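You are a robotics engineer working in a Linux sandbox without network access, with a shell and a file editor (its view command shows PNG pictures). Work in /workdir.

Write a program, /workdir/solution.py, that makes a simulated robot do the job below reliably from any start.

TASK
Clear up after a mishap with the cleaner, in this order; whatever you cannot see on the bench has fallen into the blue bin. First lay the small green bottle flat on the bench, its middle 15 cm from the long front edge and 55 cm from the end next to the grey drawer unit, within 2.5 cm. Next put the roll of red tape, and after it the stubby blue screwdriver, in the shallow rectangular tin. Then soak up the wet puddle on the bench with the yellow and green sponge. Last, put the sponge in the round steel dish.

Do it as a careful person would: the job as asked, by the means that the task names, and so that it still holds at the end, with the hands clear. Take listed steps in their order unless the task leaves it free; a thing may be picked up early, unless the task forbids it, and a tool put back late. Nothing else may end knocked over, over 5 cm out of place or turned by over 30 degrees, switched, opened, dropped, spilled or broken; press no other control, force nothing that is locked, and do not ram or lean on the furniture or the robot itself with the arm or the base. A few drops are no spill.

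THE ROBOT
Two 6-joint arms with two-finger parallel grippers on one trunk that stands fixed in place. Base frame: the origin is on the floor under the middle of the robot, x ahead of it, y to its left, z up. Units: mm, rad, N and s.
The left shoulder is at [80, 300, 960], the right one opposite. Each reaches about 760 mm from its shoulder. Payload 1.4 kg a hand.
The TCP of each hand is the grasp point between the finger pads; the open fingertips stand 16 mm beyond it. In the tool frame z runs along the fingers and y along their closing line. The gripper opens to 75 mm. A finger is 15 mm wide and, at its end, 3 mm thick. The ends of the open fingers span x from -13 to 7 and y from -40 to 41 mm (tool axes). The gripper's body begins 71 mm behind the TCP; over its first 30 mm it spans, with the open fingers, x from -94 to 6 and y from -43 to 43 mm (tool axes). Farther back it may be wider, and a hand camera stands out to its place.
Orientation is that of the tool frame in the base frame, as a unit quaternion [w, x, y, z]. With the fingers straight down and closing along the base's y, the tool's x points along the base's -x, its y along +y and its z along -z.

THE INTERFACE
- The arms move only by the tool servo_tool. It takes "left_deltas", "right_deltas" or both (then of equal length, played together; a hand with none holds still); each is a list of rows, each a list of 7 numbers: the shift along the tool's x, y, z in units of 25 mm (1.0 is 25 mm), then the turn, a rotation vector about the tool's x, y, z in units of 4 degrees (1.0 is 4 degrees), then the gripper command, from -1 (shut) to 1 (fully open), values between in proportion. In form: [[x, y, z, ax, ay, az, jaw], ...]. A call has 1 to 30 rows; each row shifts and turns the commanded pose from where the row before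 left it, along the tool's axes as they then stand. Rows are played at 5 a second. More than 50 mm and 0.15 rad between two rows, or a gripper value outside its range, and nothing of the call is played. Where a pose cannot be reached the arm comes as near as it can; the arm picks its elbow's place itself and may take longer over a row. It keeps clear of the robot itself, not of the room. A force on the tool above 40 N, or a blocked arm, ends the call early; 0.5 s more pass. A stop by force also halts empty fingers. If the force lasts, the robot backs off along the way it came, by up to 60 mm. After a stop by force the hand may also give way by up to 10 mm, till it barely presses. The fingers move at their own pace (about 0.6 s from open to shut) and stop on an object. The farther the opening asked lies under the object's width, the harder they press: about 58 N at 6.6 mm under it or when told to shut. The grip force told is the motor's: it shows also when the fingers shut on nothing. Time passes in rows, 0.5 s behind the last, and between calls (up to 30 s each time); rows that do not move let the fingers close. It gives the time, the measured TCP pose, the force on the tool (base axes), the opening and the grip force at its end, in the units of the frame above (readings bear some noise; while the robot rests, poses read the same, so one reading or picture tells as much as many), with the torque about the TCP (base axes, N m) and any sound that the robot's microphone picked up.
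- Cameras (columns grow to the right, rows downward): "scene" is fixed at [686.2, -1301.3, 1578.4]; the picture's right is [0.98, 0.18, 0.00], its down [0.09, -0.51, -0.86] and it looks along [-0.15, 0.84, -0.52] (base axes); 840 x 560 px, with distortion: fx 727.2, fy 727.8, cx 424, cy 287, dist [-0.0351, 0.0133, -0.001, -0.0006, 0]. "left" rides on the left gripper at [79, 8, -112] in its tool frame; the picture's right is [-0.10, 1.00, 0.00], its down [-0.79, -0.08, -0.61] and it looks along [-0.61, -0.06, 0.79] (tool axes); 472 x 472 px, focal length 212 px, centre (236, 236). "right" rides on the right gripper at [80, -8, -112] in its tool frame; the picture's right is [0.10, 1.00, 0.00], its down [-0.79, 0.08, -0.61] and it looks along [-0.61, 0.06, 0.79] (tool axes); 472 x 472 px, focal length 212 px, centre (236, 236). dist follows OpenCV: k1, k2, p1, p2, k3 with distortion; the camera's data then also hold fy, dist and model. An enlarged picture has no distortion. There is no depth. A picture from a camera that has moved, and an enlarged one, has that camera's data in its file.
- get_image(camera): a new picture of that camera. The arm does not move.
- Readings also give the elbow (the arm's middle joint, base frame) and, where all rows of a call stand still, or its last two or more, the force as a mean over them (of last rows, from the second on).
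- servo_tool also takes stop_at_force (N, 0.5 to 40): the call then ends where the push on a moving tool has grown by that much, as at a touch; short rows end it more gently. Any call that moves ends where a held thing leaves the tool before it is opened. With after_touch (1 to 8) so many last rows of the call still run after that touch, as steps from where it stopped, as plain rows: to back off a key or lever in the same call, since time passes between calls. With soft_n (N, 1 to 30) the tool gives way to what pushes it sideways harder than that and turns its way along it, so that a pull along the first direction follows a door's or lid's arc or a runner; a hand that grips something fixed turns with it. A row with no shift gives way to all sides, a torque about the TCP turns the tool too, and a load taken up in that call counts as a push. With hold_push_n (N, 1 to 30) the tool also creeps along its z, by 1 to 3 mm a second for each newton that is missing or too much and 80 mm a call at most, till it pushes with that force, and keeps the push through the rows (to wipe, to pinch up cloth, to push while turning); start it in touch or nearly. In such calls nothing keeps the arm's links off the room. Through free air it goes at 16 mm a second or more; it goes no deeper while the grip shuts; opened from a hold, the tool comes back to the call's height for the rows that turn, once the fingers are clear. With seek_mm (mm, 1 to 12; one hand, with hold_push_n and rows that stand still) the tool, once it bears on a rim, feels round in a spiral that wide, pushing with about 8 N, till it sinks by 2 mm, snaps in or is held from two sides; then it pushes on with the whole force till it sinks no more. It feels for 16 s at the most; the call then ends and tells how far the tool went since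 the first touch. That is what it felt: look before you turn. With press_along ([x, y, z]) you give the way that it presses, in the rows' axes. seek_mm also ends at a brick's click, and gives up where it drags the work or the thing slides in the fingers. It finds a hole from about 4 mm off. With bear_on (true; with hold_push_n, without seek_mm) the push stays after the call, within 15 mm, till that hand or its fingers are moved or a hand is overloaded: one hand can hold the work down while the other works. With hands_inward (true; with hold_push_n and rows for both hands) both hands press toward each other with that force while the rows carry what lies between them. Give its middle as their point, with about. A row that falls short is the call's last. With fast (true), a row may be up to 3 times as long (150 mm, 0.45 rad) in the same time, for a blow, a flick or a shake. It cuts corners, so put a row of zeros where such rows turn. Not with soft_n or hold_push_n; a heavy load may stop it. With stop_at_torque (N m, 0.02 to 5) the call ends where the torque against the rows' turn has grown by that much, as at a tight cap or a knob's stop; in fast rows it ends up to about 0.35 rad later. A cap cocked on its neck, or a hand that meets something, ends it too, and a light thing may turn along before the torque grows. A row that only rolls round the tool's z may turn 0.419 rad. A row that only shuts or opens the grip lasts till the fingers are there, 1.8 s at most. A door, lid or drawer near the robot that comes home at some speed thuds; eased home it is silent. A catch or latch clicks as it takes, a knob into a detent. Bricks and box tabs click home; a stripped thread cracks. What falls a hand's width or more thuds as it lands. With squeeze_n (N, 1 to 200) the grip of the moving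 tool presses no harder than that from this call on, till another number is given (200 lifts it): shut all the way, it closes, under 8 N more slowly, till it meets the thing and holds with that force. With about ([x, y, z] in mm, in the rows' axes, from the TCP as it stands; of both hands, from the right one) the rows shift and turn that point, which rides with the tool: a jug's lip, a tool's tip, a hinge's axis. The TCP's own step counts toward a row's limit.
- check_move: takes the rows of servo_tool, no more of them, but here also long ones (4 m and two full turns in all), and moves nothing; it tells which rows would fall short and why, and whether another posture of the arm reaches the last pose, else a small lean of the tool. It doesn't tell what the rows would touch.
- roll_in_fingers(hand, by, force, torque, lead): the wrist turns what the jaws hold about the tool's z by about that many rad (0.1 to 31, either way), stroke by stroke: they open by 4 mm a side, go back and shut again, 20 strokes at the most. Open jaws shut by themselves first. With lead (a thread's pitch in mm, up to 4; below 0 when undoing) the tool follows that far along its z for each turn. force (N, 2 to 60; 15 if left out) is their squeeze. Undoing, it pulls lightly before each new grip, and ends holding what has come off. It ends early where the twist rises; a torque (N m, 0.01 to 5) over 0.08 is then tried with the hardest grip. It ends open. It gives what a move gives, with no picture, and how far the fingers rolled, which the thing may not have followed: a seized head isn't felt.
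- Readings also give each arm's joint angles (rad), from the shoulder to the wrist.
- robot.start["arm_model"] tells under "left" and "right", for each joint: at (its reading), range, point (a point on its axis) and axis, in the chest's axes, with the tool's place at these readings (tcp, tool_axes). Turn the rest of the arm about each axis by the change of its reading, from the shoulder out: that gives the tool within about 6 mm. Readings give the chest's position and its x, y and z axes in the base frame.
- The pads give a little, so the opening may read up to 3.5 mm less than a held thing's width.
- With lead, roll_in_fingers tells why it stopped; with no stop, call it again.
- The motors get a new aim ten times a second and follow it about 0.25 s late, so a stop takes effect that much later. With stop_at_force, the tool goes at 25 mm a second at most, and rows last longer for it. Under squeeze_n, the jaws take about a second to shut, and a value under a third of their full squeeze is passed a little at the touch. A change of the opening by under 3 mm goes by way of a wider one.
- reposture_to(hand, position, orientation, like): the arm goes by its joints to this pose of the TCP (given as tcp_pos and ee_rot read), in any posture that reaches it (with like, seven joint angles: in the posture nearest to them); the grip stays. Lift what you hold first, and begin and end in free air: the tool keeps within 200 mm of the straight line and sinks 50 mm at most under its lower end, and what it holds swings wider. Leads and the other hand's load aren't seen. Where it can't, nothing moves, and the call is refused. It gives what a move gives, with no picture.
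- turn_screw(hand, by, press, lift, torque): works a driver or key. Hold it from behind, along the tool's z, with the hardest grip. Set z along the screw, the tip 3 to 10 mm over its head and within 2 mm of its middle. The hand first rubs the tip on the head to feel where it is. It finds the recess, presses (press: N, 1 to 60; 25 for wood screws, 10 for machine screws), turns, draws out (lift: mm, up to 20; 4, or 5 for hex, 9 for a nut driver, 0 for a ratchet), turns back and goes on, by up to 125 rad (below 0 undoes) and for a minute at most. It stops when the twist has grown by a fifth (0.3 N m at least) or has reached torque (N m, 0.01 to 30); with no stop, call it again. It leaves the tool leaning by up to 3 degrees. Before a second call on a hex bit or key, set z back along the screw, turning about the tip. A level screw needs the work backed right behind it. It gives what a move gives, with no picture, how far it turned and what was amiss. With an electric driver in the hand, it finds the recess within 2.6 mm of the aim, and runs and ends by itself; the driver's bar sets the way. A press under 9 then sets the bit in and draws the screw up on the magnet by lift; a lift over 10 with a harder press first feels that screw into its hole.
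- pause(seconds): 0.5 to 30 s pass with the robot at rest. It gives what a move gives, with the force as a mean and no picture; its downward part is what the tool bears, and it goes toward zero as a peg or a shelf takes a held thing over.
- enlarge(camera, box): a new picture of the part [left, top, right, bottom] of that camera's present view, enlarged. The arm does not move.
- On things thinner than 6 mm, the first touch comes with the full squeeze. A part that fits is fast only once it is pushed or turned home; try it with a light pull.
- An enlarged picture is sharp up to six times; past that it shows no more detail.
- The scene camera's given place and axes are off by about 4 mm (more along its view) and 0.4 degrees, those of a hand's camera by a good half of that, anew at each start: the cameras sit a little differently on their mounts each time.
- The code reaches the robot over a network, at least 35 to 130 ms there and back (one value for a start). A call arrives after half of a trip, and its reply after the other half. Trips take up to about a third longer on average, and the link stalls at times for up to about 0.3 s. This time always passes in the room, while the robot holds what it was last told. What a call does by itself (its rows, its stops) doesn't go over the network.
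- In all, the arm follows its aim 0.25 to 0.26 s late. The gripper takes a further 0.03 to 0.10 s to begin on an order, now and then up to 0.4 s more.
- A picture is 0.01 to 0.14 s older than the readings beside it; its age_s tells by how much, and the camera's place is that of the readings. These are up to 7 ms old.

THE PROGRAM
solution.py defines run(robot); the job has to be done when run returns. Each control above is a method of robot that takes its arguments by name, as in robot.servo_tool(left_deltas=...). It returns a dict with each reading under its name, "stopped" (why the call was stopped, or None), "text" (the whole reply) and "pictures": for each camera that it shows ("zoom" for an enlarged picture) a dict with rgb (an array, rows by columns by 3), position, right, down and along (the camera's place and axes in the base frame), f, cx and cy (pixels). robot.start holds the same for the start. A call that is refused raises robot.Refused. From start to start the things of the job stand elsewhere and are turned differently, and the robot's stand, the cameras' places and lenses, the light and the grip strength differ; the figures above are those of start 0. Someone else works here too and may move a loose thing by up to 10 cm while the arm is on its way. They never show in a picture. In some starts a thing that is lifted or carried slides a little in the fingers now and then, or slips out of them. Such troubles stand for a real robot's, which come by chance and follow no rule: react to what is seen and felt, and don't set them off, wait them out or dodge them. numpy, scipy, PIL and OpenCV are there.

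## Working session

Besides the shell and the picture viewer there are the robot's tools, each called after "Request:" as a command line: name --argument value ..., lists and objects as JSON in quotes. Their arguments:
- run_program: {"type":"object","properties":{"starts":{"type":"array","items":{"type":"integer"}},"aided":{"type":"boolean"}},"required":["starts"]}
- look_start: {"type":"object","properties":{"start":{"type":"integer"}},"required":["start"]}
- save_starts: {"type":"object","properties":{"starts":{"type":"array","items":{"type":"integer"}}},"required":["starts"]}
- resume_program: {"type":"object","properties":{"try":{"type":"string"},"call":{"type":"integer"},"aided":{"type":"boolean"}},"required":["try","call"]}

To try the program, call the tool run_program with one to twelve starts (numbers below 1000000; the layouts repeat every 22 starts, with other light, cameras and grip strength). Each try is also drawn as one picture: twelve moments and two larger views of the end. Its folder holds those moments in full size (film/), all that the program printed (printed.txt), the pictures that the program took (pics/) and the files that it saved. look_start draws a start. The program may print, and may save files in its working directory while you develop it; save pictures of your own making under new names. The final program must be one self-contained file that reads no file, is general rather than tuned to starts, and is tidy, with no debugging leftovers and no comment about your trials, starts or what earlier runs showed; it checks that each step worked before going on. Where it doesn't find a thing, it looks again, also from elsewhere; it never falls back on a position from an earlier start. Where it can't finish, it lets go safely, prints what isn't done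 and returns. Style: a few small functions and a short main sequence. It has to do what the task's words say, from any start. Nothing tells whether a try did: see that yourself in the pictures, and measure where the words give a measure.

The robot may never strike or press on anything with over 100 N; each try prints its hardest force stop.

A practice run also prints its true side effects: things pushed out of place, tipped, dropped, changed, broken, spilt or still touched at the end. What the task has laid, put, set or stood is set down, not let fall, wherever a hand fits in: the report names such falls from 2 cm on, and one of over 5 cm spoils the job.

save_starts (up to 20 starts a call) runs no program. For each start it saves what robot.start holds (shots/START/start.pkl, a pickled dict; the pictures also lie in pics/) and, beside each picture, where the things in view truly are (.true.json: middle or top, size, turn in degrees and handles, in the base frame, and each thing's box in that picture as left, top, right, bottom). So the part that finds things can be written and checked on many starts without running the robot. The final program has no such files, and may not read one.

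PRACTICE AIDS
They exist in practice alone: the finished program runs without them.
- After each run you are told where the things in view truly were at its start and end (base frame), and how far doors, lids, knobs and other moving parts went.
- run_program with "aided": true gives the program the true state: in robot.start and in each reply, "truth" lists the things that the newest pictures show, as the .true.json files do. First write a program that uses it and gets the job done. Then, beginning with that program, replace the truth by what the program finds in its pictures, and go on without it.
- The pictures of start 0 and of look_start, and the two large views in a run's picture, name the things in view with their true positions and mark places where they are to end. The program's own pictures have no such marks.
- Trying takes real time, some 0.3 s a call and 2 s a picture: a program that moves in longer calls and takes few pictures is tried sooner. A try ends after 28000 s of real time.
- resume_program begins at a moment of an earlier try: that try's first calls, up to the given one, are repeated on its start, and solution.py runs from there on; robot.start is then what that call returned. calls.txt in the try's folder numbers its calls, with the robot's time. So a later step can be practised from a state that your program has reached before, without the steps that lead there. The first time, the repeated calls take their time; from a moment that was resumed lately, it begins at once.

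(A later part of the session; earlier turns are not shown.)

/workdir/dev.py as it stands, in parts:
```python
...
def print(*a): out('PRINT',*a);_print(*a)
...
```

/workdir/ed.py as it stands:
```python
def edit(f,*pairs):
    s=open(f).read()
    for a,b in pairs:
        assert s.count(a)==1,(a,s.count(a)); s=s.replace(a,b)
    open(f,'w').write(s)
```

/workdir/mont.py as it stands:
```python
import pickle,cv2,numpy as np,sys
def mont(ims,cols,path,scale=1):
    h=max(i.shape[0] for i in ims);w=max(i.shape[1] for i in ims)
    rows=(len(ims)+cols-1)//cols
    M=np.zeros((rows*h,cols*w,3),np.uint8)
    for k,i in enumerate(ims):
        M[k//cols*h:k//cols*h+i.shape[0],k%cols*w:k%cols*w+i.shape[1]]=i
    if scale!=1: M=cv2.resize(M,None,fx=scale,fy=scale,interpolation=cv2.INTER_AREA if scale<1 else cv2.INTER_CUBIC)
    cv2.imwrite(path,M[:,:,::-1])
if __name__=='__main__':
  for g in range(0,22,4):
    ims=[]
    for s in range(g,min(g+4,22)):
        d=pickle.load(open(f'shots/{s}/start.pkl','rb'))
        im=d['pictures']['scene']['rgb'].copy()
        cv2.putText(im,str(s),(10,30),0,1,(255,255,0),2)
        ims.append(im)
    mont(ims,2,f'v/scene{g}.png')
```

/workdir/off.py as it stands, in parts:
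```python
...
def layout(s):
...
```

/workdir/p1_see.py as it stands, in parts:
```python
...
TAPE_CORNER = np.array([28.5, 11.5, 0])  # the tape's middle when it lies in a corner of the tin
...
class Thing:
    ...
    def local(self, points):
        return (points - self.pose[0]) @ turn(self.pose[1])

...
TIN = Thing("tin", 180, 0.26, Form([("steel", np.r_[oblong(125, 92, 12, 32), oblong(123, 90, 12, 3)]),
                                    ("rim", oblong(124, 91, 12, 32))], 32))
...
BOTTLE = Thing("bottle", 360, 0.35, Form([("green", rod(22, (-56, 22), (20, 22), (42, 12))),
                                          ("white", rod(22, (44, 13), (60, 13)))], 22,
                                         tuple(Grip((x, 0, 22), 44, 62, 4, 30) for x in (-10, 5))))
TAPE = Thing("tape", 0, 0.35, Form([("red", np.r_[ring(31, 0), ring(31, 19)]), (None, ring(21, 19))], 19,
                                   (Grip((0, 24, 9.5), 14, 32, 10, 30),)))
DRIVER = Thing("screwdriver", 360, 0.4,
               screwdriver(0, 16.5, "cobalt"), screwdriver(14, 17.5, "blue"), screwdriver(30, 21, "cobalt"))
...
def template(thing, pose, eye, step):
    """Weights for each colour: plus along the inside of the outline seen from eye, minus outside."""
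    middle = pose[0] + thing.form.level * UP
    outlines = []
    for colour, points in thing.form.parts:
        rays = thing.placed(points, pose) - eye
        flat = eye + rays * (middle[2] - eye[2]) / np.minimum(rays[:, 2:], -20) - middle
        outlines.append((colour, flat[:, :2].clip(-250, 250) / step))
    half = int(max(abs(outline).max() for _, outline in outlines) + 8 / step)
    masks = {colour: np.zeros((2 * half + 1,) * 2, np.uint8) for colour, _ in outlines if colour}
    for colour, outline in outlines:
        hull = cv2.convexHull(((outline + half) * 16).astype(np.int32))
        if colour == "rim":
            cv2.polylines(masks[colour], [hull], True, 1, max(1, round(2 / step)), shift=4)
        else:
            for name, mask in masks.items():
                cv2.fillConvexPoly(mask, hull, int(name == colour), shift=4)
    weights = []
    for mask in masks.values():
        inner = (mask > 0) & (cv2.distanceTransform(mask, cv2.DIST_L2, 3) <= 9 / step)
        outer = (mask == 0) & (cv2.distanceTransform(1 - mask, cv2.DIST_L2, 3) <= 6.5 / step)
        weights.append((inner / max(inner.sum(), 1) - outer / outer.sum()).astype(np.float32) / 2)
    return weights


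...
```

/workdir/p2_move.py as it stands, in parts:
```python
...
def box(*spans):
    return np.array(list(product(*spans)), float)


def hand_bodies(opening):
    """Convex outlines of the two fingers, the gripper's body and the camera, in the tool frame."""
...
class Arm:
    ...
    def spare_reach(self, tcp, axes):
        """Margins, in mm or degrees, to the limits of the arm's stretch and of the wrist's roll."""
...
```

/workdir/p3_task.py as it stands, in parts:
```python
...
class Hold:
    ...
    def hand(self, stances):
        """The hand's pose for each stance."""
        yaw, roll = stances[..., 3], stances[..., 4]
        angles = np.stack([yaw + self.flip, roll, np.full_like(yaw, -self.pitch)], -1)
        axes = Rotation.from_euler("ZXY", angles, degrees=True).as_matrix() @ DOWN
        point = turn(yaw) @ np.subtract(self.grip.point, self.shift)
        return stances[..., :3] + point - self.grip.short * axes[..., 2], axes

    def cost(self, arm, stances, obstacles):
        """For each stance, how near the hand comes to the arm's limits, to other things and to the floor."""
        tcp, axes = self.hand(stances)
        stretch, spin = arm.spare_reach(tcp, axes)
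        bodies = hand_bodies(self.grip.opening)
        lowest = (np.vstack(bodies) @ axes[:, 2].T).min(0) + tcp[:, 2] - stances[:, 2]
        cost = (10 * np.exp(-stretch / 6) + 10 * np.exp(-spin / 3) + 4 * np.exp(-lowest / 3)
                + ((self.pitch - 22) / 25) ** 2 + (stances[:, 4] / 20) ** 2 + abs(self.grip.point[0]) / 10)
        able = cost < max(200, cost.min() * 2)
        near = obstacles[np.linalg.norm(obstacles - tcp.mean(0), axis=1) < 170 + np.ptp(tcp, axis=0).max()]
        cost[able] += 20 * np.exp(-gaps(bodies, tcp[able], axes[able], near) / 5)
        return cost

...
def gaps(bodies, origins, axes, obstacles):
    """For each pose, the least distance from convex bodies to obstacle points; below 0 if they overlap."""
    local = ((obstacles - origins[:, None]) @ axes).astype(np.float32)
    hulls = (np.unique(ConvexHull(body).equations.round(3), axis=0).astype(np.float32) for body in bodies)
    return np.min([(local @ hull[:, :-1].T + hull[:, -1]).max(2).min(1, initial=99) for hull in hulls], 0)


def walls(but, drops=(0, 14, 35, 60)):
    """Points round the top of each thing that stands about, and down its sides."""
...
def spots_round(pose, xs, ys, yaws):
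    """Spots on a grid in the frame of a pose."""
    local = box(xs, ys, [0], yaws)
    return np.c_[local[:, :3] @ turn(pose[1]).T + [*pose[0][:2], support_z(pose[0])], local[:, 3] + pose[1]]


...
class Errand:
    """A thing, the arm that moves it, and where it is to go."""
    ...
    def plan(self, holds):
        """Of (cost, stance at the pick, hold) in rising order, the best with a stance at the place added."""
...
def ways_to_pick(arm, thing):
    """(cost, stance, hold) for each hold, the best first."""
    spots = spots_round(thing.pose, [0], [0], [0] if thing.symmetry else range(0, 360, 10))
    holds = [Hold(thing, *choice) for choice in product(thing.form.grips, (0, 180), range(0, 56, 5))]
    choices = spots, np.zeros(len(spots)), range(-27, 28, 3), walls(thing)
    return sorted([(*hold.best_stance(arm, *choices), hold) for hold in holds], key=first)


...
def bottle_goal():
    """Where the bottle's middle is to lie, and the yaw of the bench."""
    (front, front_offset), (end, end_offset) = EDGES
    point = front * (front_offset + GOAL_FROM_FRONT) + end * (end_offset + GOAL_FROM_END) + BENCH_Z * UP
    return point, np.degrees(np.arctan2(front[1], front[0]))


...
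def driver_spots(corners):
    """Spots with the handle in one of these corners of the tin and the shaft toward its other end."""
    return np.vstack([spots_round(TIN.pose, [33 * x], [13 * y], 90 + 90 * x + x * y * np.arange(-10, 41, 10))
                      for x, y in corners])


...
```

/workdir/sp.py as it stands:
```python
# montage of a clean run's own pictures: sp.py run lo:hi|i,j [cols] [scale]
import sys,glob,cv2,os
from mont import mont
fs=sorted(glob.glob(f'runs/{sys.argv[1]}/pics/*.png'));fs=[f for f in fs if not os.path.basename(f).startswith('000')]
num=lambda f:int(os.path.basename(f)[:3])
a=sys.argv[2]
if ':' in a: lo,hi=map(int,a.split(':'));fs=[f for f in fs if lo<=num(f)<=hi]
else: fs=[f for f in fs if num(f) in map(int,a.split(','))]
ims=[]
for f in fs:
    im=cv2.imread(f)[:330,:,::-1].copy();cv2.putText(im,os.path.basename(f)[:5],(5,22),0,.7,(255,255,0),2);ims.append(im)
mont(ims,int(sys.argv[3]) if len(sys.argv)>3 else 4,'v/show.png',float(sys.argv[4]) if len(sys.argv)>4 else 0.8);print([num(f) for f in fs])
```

```bash
cd /workdir && export OMP_NUM_THREADS=1 OPENBLAS_NUM_THREADS=1 && cat p3_task.py | sed -n 1,60p >/dev/null; ls runs/025_start305/pics/*right.png | xargs -n1 basename | tr '\n' ' '; ls runs/025_start301/pics/*right.png | xargs -n1 basename | tr '\n' ' '; python3 sp.py 025_start305 120:175 6 0.65 && cp v/show.png v/a.png && python3 sp.py 025_start301 50:190 7 0.55
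```

```text
000_right.png 003_right.png 006_right.png 008_right.png 054_right.png 059_right.png 063_right.png 073_right.png 075_right.png 088_right.png 090_right.png 094_right.png 097_right.png 105_right.png 107_right.png 111_right.png 112_right.png 124_right.png 127_right.png 132_right.png 135_right.png 140_right.png 143_right.png 146_right.png 156_right.png 158_right.png 160_right.png 177_right.png 244_right.png 000_right.png 003_right.png 006_right.png 008_right.png 059_right.png 064_right.png 070_right.png 084_right.png 088_right.png 091_right.png 101_right.png 108_right.png 119_right.png 121_right.png 125_right.png 130_right.png 141_right.png 143_right.png 145_right.png 146_right.png 159_right.png 161_right.png 165_right.png 169_right.png 183_right.png 186_right.png 188_right.png 199_right.png 273_right.png [124, 127, 132, 135, 140, 143, 146, 156, 158, 160]
[55, 59, 64, 70, 84, 88, 91, 101, 108, 119, 121, 125, 130, 141, 143, 145, 146, 159, 161, 165, 169, 183, 186, 188]
```

View /workdir/v/a.png

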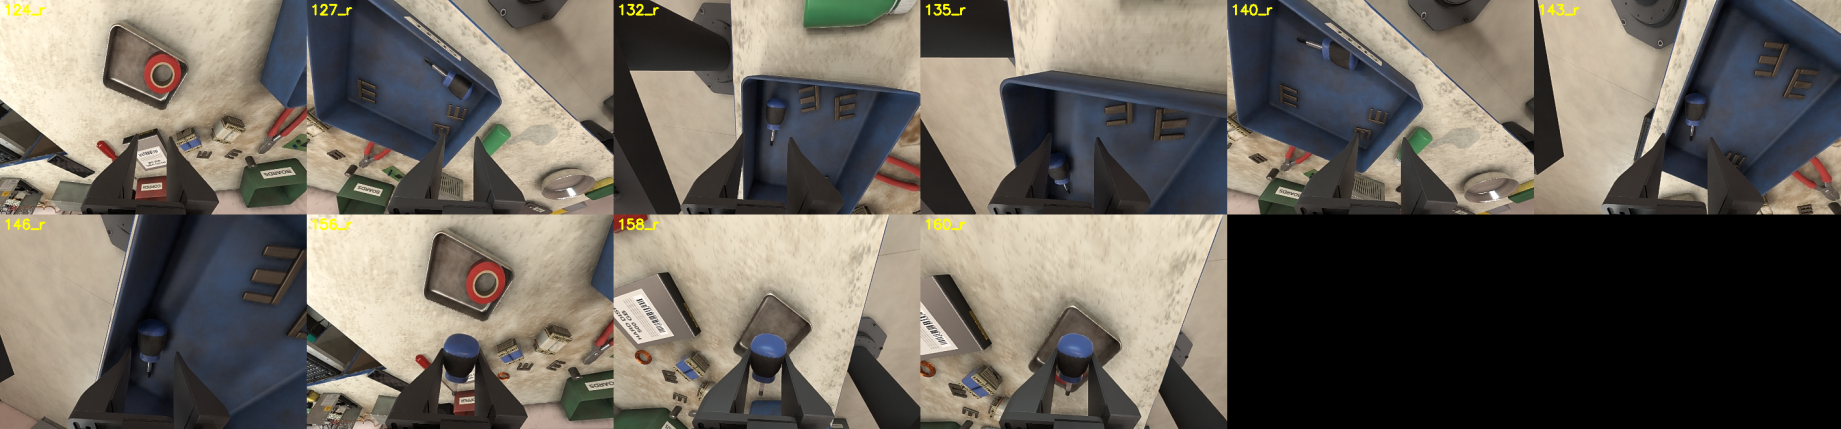

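View /workdir/v/show.png

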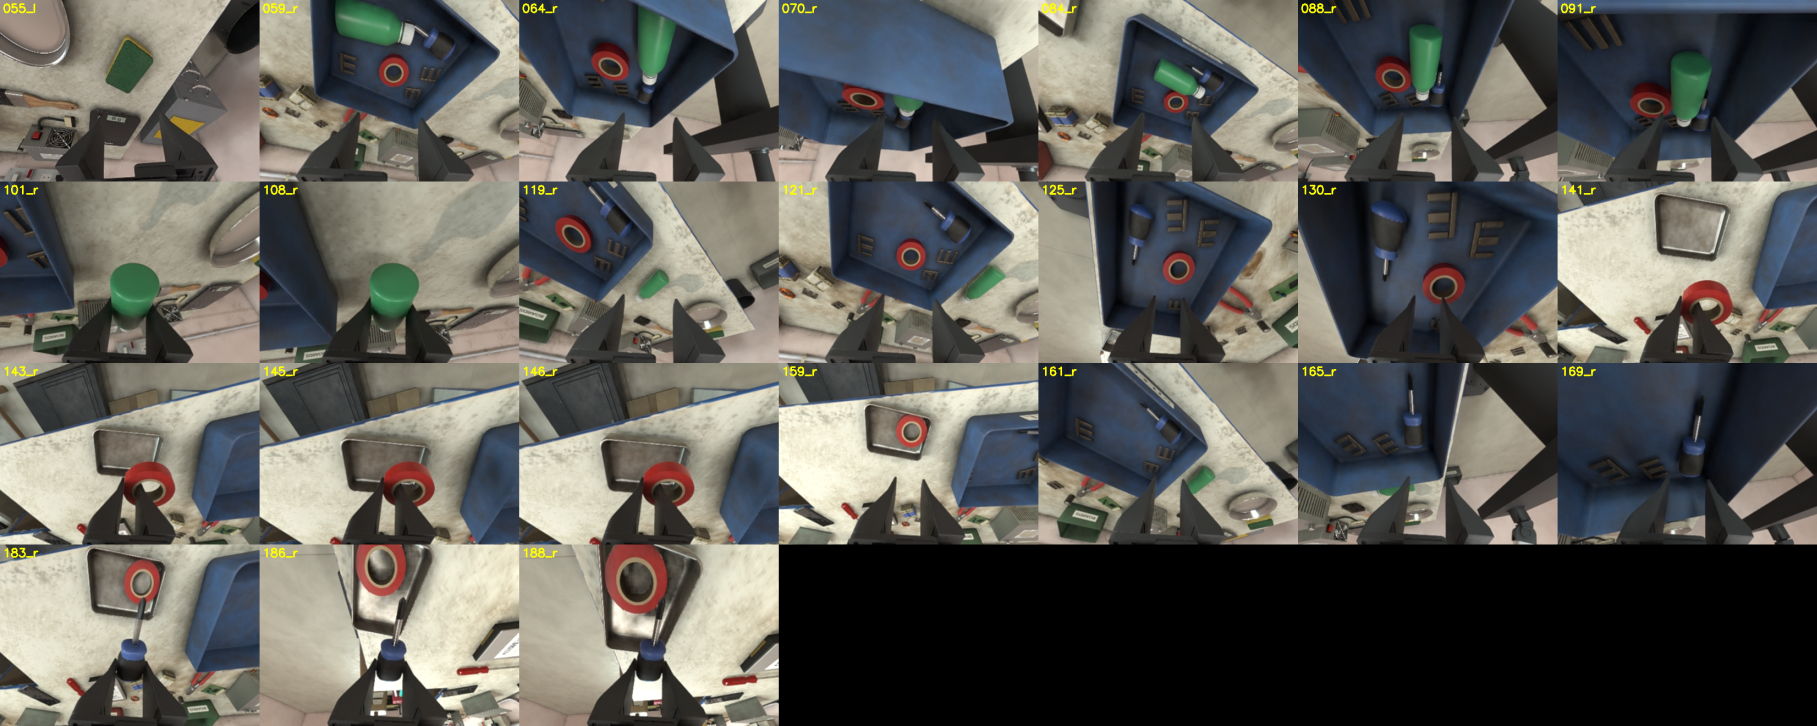

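```bash
cd /workdir && export OMP_NUM_THREADS=1 OPENBLAS_NUM_THREADS=1 && cat off.py | head -60; grep -h "PLAN screwdriver\|PLAN bottle" runs/02[1-4]*/dev.txt | cut -c1-150 | sort -k3,3 -k4,4n | head -80
```

```text
"""offline harness"""
import pickle,sys,os,time,types,json,glob,builtins
import numpy as np
from mont import mont
src=open('p1_see.py').read()+open('p2_move.py').read()+open('p3_task.py').read()+open('dev.py').read().split('_print=print')[0]
exec(compile(src,'sol','exec'),globals())
def raw(run):
    L=pickle.load(open(f'runs/{run}/log.pkl','rb'));last=L[0][2];out=[];T=truth(last.get('truth',[]))
    for i,(n,k,o) in enumerate(L):
        if 'left_tcp_pos' in o: last=o
        T={**T,**truth(o.get('truth') or [])}
        if n=='get_image':
            h=k['camera'];p=np.array(last[h+'_tcp_pos'],float);A=Rotation.from_quat(np.roll(last[h+'_ee_rot'],-1)).as_matrix()
            out.append(types.SimpleNamespace(i=i,side=h,picture=o['pictures'][h],tcp=p,axes=A,bodies=[b@A.T+p for b in hand_bodies(last[h+'_opening'])[:3]],T=T))
    return out
def rgb_top(v,pts):
    px=v.project(pts).astype(np.float32)
    return cv2.remap(v.picture['rgb'],px,None,cv2.INTER_LINEAR),cv2.remap(v.free,px,None,cv2.INTER_LINEAR)
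def layout(s):
    T={}
    for f in glob.glob(f'shots/{s}/pics/*.true.json'):
        t=json.load(open(f));T.update(truth(t if isinstance(t,list) else t['things']))
    B=T[BIN][0]*[1,1,0]
    rel={BOTTLE:([-36,-49],104),TAPE:([21,12],0),DRIVER:([-60,64],-90)}
    for th in THINGS:
        c,yaw=(B[:2]+rel[th][0],rel[th][1]) if th in rel else T[th][:2]
        th.pose=(np.array([c[0],c[1],764. if th in rel else 760.]),yaw)
    EDGES[:]=[(np.array([1.,0,0]),B[0]-140),(np.array([0,-1.,0]),-(B[1]+760))]
    robot=types.SimpleNamespace(start=pickle.load(open(f'shots/{s}/start.pkl','rb')))
    g=grid(B+[-69,302,0],42,2,760).reshape(-1,3);puddle=g[np.linalg.norm((g-B-[-69,302,760])/[27,41,1],axis=1)<1]
    return Arm(robot,'left'),Arm(robot,'right'),B,puddle
 44 PLAN bottle 6.0 (5, 0, 22) 0 25 [ 433. -230.  764.  104.    3.] [486.  27. 760.  14.   0.] 
 45 PLAN bottle 6.7 (5, 0, 22) 0 30 [ 436. -228.  764.  105.    0.] [488.  23. 760.   5.   0.] 
 46 PLAN bottle 7.2 (5, 0, 22) 0 25 [ 489. -280.  764.  105.    3.] [538. -16. 760.  20.   0.] 
 71 PLAN bottle 7.3 (5, 0, 22) 0 30 [ 498. -237.  764.  108.    0.] [536.  21. 760.   5.   0.] 
 52 PLAN bottle 7.8 (-10, 0, 22) 0 25 [ 486. -228.  764.  105.    6.] [536.  21. 760.   5.   0.] 
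 45 PLAN bottle 8.0 (5, 0, 22) 0 30 [ 486. -227.  764.  105.    0.] [538.  23. 760.  10.   0.] 
 49 PLAN bottle 8.7 (5, 0, 22) 0 35 [ 482. -181.  764.  105.    0.] [532.  75. 760.  15.   0.] 
 50 PLAN bottle 9.0 (5, 0, 22) 0 35 [ 487. -178.  764.  105.    0.] [537.  71. 760.   5.   0.] 
 46 PLAN bottle 9.2 (5, 0, 22) 0 35 [ 485. -177.  764.  105.    0.] [536.  75. 760.  10.   0.] 
 42 PLAN bottle 9.3 (5, 0, 22) 0 35 [ 484. -177.  764.  105.    0.] [533.  73. 760.  10.   0.] 
 55 PLAN bottle 10.7 (5, 0, 22) 0 35 [ 536. -229.  764.  105.    0.] [586.  29. 760.  15.   6.] 
 53 PLAN bottle 10.9 (5, 0, 22) 0 35 [ 536. -227.  764.  105.    0.] [586.  32. 760.  15.   6.] 
 43 PLAN bottle 11.5 (5, 0, 22) 0 40 [ 484. -179.  764.  105.    0.] [536.  69. 760.  10.   0.] 
 92 PLAN bottle 19.3 (5, 0, 22) 0 35 [ 539. -226.  764.  105.   -3.] [588.  27. 760.   5.  12.] 
 85 PLAN bottle 20.1 (5, 0, 22) 0 35 [ 538. -227.  764.  105.   -3.] [588.  29. 760.   5.  12.] 
117 PLAN screwdriver 17.3 (2, 0, 16.5) 0 10 [ 429. -210.  764.  273.   -6.] [ 477. -520.  764.  270.   12.] loc [ 33. -13.] 160
 82 PLAN screwdriver 18.7 (2, 0, 22) 180 10 [ 520. -239.  764.  226.    9.] [ 522. -432.  764.  217.  -12.] loc [ 33. -13.] 180
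 67 PLAN screwdriver 21.2 (2, 0, 16.5) 0 0 [ 412. -109.  764.  268.  -15.] [ 438. -486.  764.  243.    6.] loc [ 33. -13.] 150
 70 PLAN screwdriver 23.3 (2, 0, 16.5) 180 5 [ 523. -234.  764.  253.    9.] [ 522. -432.  764.  227.  -12.] loc [ 33. -13.] 190
 98 PLAN screwdriver 23.6 (2, 0, 16.5) 0 0 [ 411. -115.  764.  266.  -15.] [ 436. -489.  764.  240.    6.] loc [ 33. -13.] 150
 73 PLAN screwdriver 24.6 (2, 0, 16.5) 0 0 [ 410. -114.  764.  268.  -18.] [ 478. -516.  764.  262.    6.] loc [ 33. -13.] 150
124 PLAN screwdriver 25.2 (2, 0, 16.5) 180 15 [ 472. -160.  764.  280.    6.] [ 503. -394.  764.  172.  -12.] loc [-35.  15.] 0
107 PLAN screwdriver 26.6 (2, 0, 16.5) 0 0 [ 409. -115.  764.  268.  -18.] [ 477. -520.  764.  260.    6.] loc [ 33. -13.] 150
 76 PLAN screwdriver 26.8 (2, 0, 16.5) 180 5 [ 519. -240.  764.  251.   12.] [ 522. -432.  764.  227.  -12.] loc [ 33. -13.] 190
 27 PLAN screwdriver 27.2 (2, 0, 16.5) 180 15 [ 520. -240.  764.  252.   12.] [ 531. -433.  764.  220.  -12.] loc [ 33. -13.] 180
 64 PLAN screwdriver 27.3 (2, 0, 16.5) 180 5 [ 519. -241.  764.  248.   12.] [ 522. -432.  764.  227.  -12.] loc [ 33. -13.] 190
 73 PLAN screwdriver 27.7 (2, 0, 16.5) 0 0 [ 461. -114.  764.  270.  -15.] [ 407. -521.  764.   20.   12.] loc [-35.  15.] 330
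 80 PLAN screwdriver 28.4 (2, 0, 16.5) 180 25 [463. -63. 764. 268.  18.] [ 581. -477.  764.  142.   12.] loc [-33. -13.] 10
200 PLAN screwdriver 28.5 (2, 0, 16.5) 0 0 [ 529. -163.  764.  266.   -6.] [ 607. -514.  764.   92.  -18.] loc [-33. -13.] 10
 73 PLAN screwdriver 28.6 (2, 0, 16.5) 180 25 [460. -62. 764. 270.  18.] [ 530. -439.  764.   80.   12.] loc [-33. -13.] 10
 72 PLAN screwdriver 29.6 (2, 0, 16.5) 180 25 [462. -60. 764. 267.  15.] [ 505. -395.  764.  164.  -12.] loc [-35.  15.] 350
148 PLAN screwdriver 29.9 (2, 0, 16.5) 180 15 [ 465. -116.  764.  256.   15.] [ 533. -591.  764.   80.   12.] loc [-33. -13.] 0
111 PLAN screwdriver 30.0 (2, 0, 16.5) 180 25 [460. -67. 764. 267.  15.] [ 503. -394.  764.  162.  -12.] loc [-35.  15.] 350
120 PLAN screwdriver 30.8 (2, 0, 16.5) 180 25 [463. -64. 764. 266.  18.] [ 578. -476.  764.  144.   12.] loc [-33. -13.] 10
100 PLAN screwdriver 31.1 (2, 0, 16.5) 180 25 [ 466. -114.  764.  258.   18.] [ 537. -593.  764.   90.   12.] loc [-33. -13.] 10
106 PLAN screwdriver 31.2 (2, 0, 16.5) 180 25 [460. -63. 764. 268.  18.] [ 530. -437.  764.   82.   12.] loc [-33. -13.] 10
136 PLAN screwdriver 31.9 (2, 0, 16.5) 0 0 [ 462. -113.  764.  266.  -15.] [ 413. -515.  764.   18.   12.] loc [-35.  15.] 330
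 82 PLAN screwdriver 33.1 (2, 0, 16.5) 180 25 [456. -66. 764. 270.  18.] [ 417. -432.  764.   64.  -12.] loc [-35.  15.] 350
 87 PLAN screwdriver 33.4 (2, 0, 16.5) 180 25 [ 512. -114.  764.  267.   15.] [ 535. -429.  764.  208.  -12.] loc [ 33. -13.] 170
 70 PLAN screwdriver 34.4 (2, 0, 16.5) 180 25 [460. -56. 764. 268.  18.] [ 530. -442.  764.   80.   12.] loc [-35. -15.] 10
122 PLAN screwdriver 34.6 (2, 0, 16.5) 180 25 [458. -66. 764. 267.  18.] [ 420. -429.  764.   64.  -12.] loc [-35.  15.] 350
105 PLAN screwdriver 35.0 (2, 0, 16.5) 180 25 [460. -64. 764. 266.  18.] [ 528. -439.  764.   82.   12.] loc [-35. -15.] 10
122 PLAN screwdriver 35.0 (2, 0, 16.5) 180 40 [ 512. -115.  764.  266.   18.] [ 528. -427.  764.  197.   -6.] loc [ 33. -13.] 160
 77 PLAN screwdriver 36.1 (2, 0, 16.5) 180 35 [ 464. -165.  764.  270.   18.] [ 597. -571.  764.  148.  -12.] loc [-35.  15.] 350
176 PLAN screwdriver 37.6 (2, 0, 16.5) 180 40 [ 515. -112.  764.  264.   15.] [ 607. -514.  764.  102.    6.] loc [-33. -13.] 20
214 PLAN screwdriver 39.2 (2, 0, 16.5) 180 20 [ 524. -154.  764.  266.    9.] [ 607. -514.  764.   82.   18.] loc [-33. -13.] 0
 92 PLAN screwdriver 41.4 (2, 0, 16.5) 180 40 [ 511. -112.  764.  268.   18.] [ 539. -427.  764.  198.  -12.] loc [ 35. -15.] 160
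126 PLAN screwdriver 41.6 (2, 0, 16.5) 180 40 [ 513. -112.  764.  268.   15.] [ 617. -518.  764.  120.    0.] loc [-33. -13.] 40
155 PLAN screwdriver 41.8 (2, 0, 16.5) 180 35 [ 464. -165.  764.  268.   18.] [ 589. -555.  764.  142.  -12.] loc [-35.  15.] 350
127 PLAN screwdriver 42.0 (2, 0, 16.5) 180 35 [ 513. -113.  764.  264.   18.] [ 533. -424.  764.  197.  -12.] loc [ 35. -15.] 160
149 PLAN screwdriver 42.9 (2, 0, 16.5) 180 40 [ 514. -113.  764.  264.   15.] [ 615. -515.  764.  100.   12.] loc [-35. -15.] 20
114 PLAN screwdriver 43.2 (2, 0, 16.5) 180 40 [ 514. -112.  764.  266.   15.] [ 617. -520.  764.  100.   12.] loc [-35. -15.] 20
```

```bash
cd /workdir && export OMP_NUM_THREADS=1 OPENBLAS_NUM_THREADS=1 && cat > t41.py <<'EOF'
from off import *
def info(arm,th,grips=None):
    c,st,h=ways_to_pick(arm,th)[0]
    tcp,axes=h.hand(st[None]);g=gaps(hand_bodies(h.grip.opening),tcp,axes,walls(th))[0]
    return '%5.1f g%5.1f sp%4.0f f%3d p%2d r%3d'%(c,g,arm.spare_reach(tcp,axes)[0][0],h.flip,h.pitch,st[4])
seen=set()
for s in range(22):
    l,r,B,pud=layout(s)
    if tuple(B) in seen: continue
    seen.add(tuple(B));BOTTLE.pose=None;TAPE.pose=None
    print(B)
    for dx in (-60,-66,-72,-79,60,72,79):
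        DRIVER.pose=(B+[dx,64,764],-90);print('   driver',dx,info(r,DRIVER))
    DRIVER.pose=None
    for dx in (-50,-60,-74,60,74):
        BOTTLE.pose=(B+[dx,-30,764],90);print('   bottle',dx,info(r,BOTTLE))
EOF
python3 t41.py
```

```text
[ 570. -180.    0.]
   driver -60  20.1 g  2.9 sp  12 f180 p40 r 15
   driver -66  33.9 g -0.4 sp  12 f180 p45 r 18
   driver -72  35.7 g -1.6 sp 132 f  0 p 0 r 18
   driver -79  14.2 g  2.9 sp  77 f  0 p 0 r  3
   driver 60  11.0 g 12.0 sp  20 f  0 p 0 r 21
   driver 72  31.1 g  0.1 sp   8 f  0 p 0 r 21
   driver 79  53.1 g -3.0 sp  25 f  0 p 0 r 27
   bottle -50  17.6 g  1.8 sp  11 f  0 p20 r  9
   bottle -60  35.9 g -2.3 sp 107 f  0 p 0 r-15
   bottle -74   8.1 g  5.1 sp  70 f  0 p10 r  0
   bottle 60  18.1 g  2.9 sp  20 f180 p 5 r 18
   bottle 74  61.8 g -3.8 sp  45 f180 p 0 r 27
[ 520. -180.    0.]
   driver -60  13.3 g  4.1 sp  22 f  0 p 0 r-12
   driver -66  20.9 g  3.1 sp  12 f180 p20 r 18
   driver -72  36.7 g -2.3 sp 146 f180 p10 r-15
   driver -79  15.7 g  2.9 sp 104 f  0 p 0 r  3
   driver 60   8.9 g 11.1 sp  55 f  0 p 0 r 18
   driver 72  28.8 g  0.1 sp  56 f  0 p 0 r 21
   driver 79  53.1 g -3.0 sp  73 f  0 p 0 r 27
   bottle -50   9.1 g  6.2 sp  19 f  0 p 5 r 12
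   bottle -60  25.0 g -0.0 sp  15 f180 p 0 r-15
   bottle -74   8.1 g  5.1 sp  97 f  0 p10 r  0
   bottle 60  16.7 g  3.1 sp  54 f  0 p 0 r-18
   bottle 74  27.1 g -0.9 sp  11 f  0 p30 r -6
[ 520. -130.    0.]
   driver -60  14.6 g  7.9 sp  14 f180 p25 r 18
   driver -66  23.3 g  2.0 sp  20 f180 p25 r 18
   driver -72  36.7 g -2.3 sp 120 f180 p10 r-15
   driver -79  16.3 g  1.3 sp  82 f180 p15 r  0
   driver 60  12.0 g 11.1 sp  38 f  0 p 0 r 18
   driver 72  31.3 g  0.1 sp  39 f  0 p 0 r 21
   driver 79  55.3 g -3.0 sp  55 f  0 p 0 r 27
   bottle -50   9.5 g  6.0 sp  19 f  0 p10 r 12
   bottle -60  25.2 g  1.5 sp   9 f  0 p20 r 18
   bottle -74   8.1 g  5.1 sp  94 f  0 p10 r  0
   bottle 60  16.7 g  3.1 sp  36 f  0 p 0 r-18
   bottle 74  28.1 g -0.9 sp  10 f  0 p30 r -6
[ 470. -130.    0.]
   driver -60  13.6 g  7.9 sp  54 f180 p25 r 18
   driver -66  19.6 g  3.1 sp  45 f180 p20 r 18
   driver -72  33.2 g -0.1 sp  34 f180 p20 r 21
   driver -79  16.3 g  1.3 sp 119 f180 p15 r  0
   driver 60  13.6 g  7.9 sp  92 f180 p25 r-18
   driver 72  33.2 g -0.1 sp  84 f180 p20 r-21
   driver 79  27.6 g -0.7 sp   7 f180 p20 r -3
   bottle -50   7.2 g  9.9 sp  21 f  0 p 0 r 15
   bottle -60  17.9 g  2.9 sp  21 f  0 p 5 r 18
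   bottle -74   8.1 g  5.1 sp 114 f  0 p10 r  0
   bottle 60  16.7 g  3.1 sp  82 f  0 p 0 r-18
   bottle 74   9.0 g  5.1 sp  23 f180 p 0 r  0
[ 470. -180.    0.]
   driver -60   9.9 g 11.1 sp  22 f  0 p 0 r-18
   driver -66  14.9 g  5.1 sp  26 f  0 p 0 r-18
   driver -72  30.2 g  0.1 sp  16 f  0 p 0 r-21
   driver -79  16.3 g  1.3 sp 124 f180 p15 r  0
   driver 60   9.4 g 11.1 sp 102 f  0 p 0 r 18
   driver 72  29.2 g  0.1 sp 103 f  0 p 0 r 21
   driver 79  15.7 g  2.6 sp  10 f  0 p 0 r  0
   bottle -50   7.0 g  9.9 sp  30 f  0 p 0 r 15
   bottle -60  16.9 g  3.1 sp  22 f  0 p 0 r 18
   bottle -74   8.1 g  5.1 sp 117 f  0 p10 r  0
   bottle 60  16.7 g  3.1 sp 101 f  0 p 0 r-18
   bottle 74   8.3 g  5.1 sp  24 f  0 p10 r  0
[ 520. -230.    0.]
   driver -60  10.0 g  7.7 sp  13 f  0 p 0 r-15
   driver -66  19.4 g  1.7 sp  17 f  0 p 0 r-15
   driver -72  33.9 g -0.9 sp   6 f  0 p 0 r-18
   driver -79  13.1 g  2.9 sp 110 f  0 p 0 r  3
   driver 60   8.4 g 11.1 sp  67 f  0 p 0 r 18
   driver 72  28.3 g  0.1 sp  68 f  0 p 0 r 21
   driver 79  50.9 g -4.0 sp   5 f180 p30 r -6
   bottle -50   8.6 g  6.6 sp  21 f  0 p 0 r 12
   bottle -60  24.9 g -0.0 sp  17 f180 p 0 r-15
   bottle -74   8.1 g  5.1 sp  97 f  0 p10 r  0
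   bottle 60  16.7 g  3.1 sp  66 f  0 p 0 r-18
   bottle 74  27.3 g -0.9 sp  10 f  0 p20 r -6
```

```bash
cd /workdir && export OMP_NUM_THREADS=1 OPENBLAS_NUM_THREADS=1 && mkdir -p old/v3 && cp p1_see.py p2_move.py p3_task.py old/v3/ && cat > t42.py <<'EOF'
# plans on all layouts
from off import *
for s in range(22):
    l,r,B,pud=layout(s);row=[]
    goal,yaw=bottle_goal()
    def show(e):
        st,h,pl=e.plan(ways_to_pick(e.arm,e.thing));tcp,axes=h.hand(pl[None])
        b=hand_bodies(h.grip.opening);g=gaps([np.vstack(b[:2])],tcp,axes,walls(e.thing))[0]
        return pl,'%s f%3d p%2d r%3d y%4d | y%4d r%3d g%3.0f'%(e.thing.name[:3],h.flip,h.pitch,st[4],st[3],pl[3],pl[4],g)
    spots=spots_round((goal,yaw),[0],[0],range(0,360,5))
    pl,t=show(Errand(r,BOTTLE,lambda:spots,avoid=(pud[::10],)));row.append(t);BOTTLE.pose=pl[:3],pl[3]
    handle=Errand(r,DRIVER,lambda:driver_spots(box((-1,1),(-1,1))),TIN).plan(ways_to_pick(r,DRIVER))[2]
    x,y,_=-np.sign(TIN.local(handle[:3]))*TAPE_CORNER
    pl,t=show(Errand(r,TAPE,lambda:spots_round(TIN.pose,[x],[y],range(0,360,10)),TIN));row.append(t);TAPE.pose=pl[:3],0
    pl,t=show(Errand(r,DRIVER,lambda:driver_spots([-np.sign([x,y])]),TIN));row.append(t)
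    builtins.print('%2d'%s,'  '.join(row))
EOF
python3 t42.py > v/plans_before.txt
python3 - <<'EOF'
from ed import edit
edit('p1_see.py',("outer / outer.sum())","outer / max(outer.sum(), 1))"))
edit('p3_task.py',
("""        bodies = hand_bodies(self.grip.opening)
        lowest""","""        finger, other_finger, *bodies = hand_bodies(self.grip.opening)
        bodies.append(np.r_[finger, other_finger])  # nothing else may get between the jaws
        lowest"""))
EOF
python3 t42.py > v/plans_after.txt; cat v/plans_before.txt; echo; diff v/plans_before.txt v/plans_after.txt; sed -n 150,175p p2_move.py
```

```text
 0 bot f  0 p35 r -3 y 104 | y 355 r 12 g 15  tap f180 p25 r -3 y 220 | y 170 r  0 g 15  scr f180 p40 r 15 y -90 | y 120 r  0 g  2
 1 bot f  0 p20 r  6 y 104 | y  85 r-12 g  6  tap f  0 p10 r  0 y  80 | y 416 r  0 g 22  scr f  0 p 0 r-12 y -90 | y 296 r  6 g  4
 2 bot f  0 p30 r  3 y 104 | y  95 r-12 g 19  tap f180 p 5 r  0 y 100 | y 160 r  0 g 20  scr f180 p25 r 18 y -90 | y  80 r 12 g  4
 3 bot f  0 p35 r  0 y 104 | y 335 r  6 g 22  tap f180 p15 r -3 y 270 | y 143 r  0 g 20  scr f  0 p 0 r-12 y -90 | y  73 r-12 g  4
 4 bot f  0 p25 r  6 y 104 | y  90 r -6 g 25  tap f  0 p10 r  0 y  80 | y   8 r  0 g 22  scr f180 p25 r 18 y -90 | y -92 r-12 g  4
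 5 bot f  0 p25 r  6 y 104 | y 355 r  6 g 10  tap f180 p 5 r  0 y 100 | y 107 r  0 g  9  scr f  0 p 0 r-12 y -90 | y  37 r  6 g  4
 6 bot f  0 p35 r  0 y 104 | y  25 r  0 g 13  tap f  0 p 5 r  0 y 120 | y 263 r  0 g 20  scr f180 p25 r 18 y -90 | y 163 r-12 g  4
 7 bot f  0 p30 r  0 y 104 | y  95 r-18 g 17  tap f  0 p15 r -3 y  70 | y 311 r  0 g 21  scr f180 p40 r 15 y -90 | y 201 r -6 g  3
 8 bot f  0 p20 r  6 y 104 | y  80 r-12 g  2  tap f180 p 5 r  0 y 100 | y 437 r  0 g 20  scr f  0 p 0 r-12 y -90 | y 377 r -6 g  4
 9 bot f  0 p20 r  6 y 104 | y  90 r  0 g 43  tap f  0 p10 r  0 y  80 | y  22 r  0 g 22  scr f  0 p 0 r-18 y -90 | y -98 r  6 g  4
10 bot f  0 p30 r  3 y 104 | y  95 r-12 g 22  tap f180 p10 r  0 y 130 | y 222 r  0 g 23  scr f180 p25 r 18 y -90 | y 142 r 12 g  4
11 bot f  0 p30 r  0 y 104 | y  95 r-18 g 23  tap f  0 p15 r -3 y  70 | y -51 r  0 g 20  scr f180 p40 r 15 y -90 | y-161 r -6 g  4
12 bot f  0 p20 r  6 y 104 | y 100 r-12 g 15  tap f  0 p15 r  0 y  70 | y -11 r  0 g 21  scr f  0 p 0 r-12 y -90 | y-121 r 12 g  4
13 bot f  0 p20 r  6 y 104 | y  90 r  0 g 25  tap f  0 p15 r  0 y  70 | y 402 r  0 g 10  scr f  0 p 0 r-18 y -90 | y 302 r -6 g  4
14 bot f  0 p35 r -3 y 104 | y 350 r 12 g 12  tap f  0 p20 r  0 y  60 | y 271 r  0 g 11  scr f180 p40 r 15 y -90 | y 191 r  6 g  4
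15 bot f  0 p30 r  3 y 104 | y  95 r-12 g 12  tap f  0 p10 r  0 y  80 | y -17 r  0 g 22  scr f180 p25 r 18 y -90 | y-117 r-12 g  4
16 bot f  0 p20 r  6 y 104 | y  90 r -6 g 24  tap f180 p 5 r  0 y 100 | y 429 r  0 g-16  scr f180 p40 r 18 y -90 | y 139 r -6 g  4
17 bot f  0 p35 r  0 y 104 | y  10 r  0 g 15  tap f180 p 5 r  0 y 100 | y  89 r  0 g  8  scr f  0 p 0 r-12 y -90 | y  19 r  6 g  4
18 bot f  0 p35 r  0 y 104 | y  25 r  0 g 13  tap f180 p 5 r  0 y 100 | y 209 r  0 g 14  scr f180 p25 r 18 y -90 | y 139 r 12 g  4
19 bot f  0 p20 r  6 y 104 | y  90 r  0 g 25  tap f180 p 5 r  0 y 100 | y 138 r  0 g 20  scr f  0 p 0 r-18 y -90 | y  68 r-12 g  4
20 bot f  0 p25 r  6 y 104 | y  90 r -6 g 21  tap f  0 p10 r  0 y  80 | y 241 r  0 g 22  scr f180 p25 r 18 y -90 | y 141 r-12 g  4
21 bot f  0 p25 r  6 y 104 | y   5 r  6 g 14  tap f180 p 5 r  0 y 100 | y  65 r  0 g 20  scr f  0 p 0 r-12 y -90 | y   5 r -6 g  4

17c17
< 16 bot f  0 p20 r  6 y 104 | y  90 r -6 g 24  tap f180 p 5 r  0 y 100 | y 429 r  0 g-16  scr f180 p40 r 18 y -90 | y 139 r -6 g  4
---
> 16 bot f  0 p20 r  6 y 104 | y  90 r -6 g 24  tap f180 p20 r  0 y 210 | y 509 r  0 g  7  scr f180 p40 r 18 y -90 | y 139 r -6 g  4
        note("move", self, tcp, axes)

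    def settle(self, tcp, axes, stride=15, touch=4.5):
        """Move, then trim what is left over, unless the hand bears on something with the force of a touch."""
        self.move(tcp, axes, stride)
        for _ in range(4):
            left = self.pose()[0] - tcp
            if np.linalg.norm(left / [2, 2, 3]) < 1 or (left[2] > 0 and self.read("ft_force")[2] > touch):
                break
            self.play([self.step(self.pose(), (tcp, self.within_reach(tcp, axes))) / 2] * 2, damping=1.0)
            note("trim", self, tcp, axes)

    def lower(self, tcp, axes, allowed, **options):
        self.settle(tcp, axes, 8, **options)
        if self.pose()[0][2] > tcp[2] + allowed:
            raise Setback(f"something is under the {self.side} hand")

    def rise(self):
        tcp, axes = self.pose()
        if tcp[2] < TRAVEL_Z - 80:
            self.move(tcp + 35 * UP, axes, 8)
        if tcp[2] < TRAVEL_Z - 10:
            self.move(np.array([*tcp[:2], TRAVEL_Z]), axes, 15)

    def travel(self, tcp, axes):
        """Cross the bench above everything on it, to tcp or to the place over it."""
```

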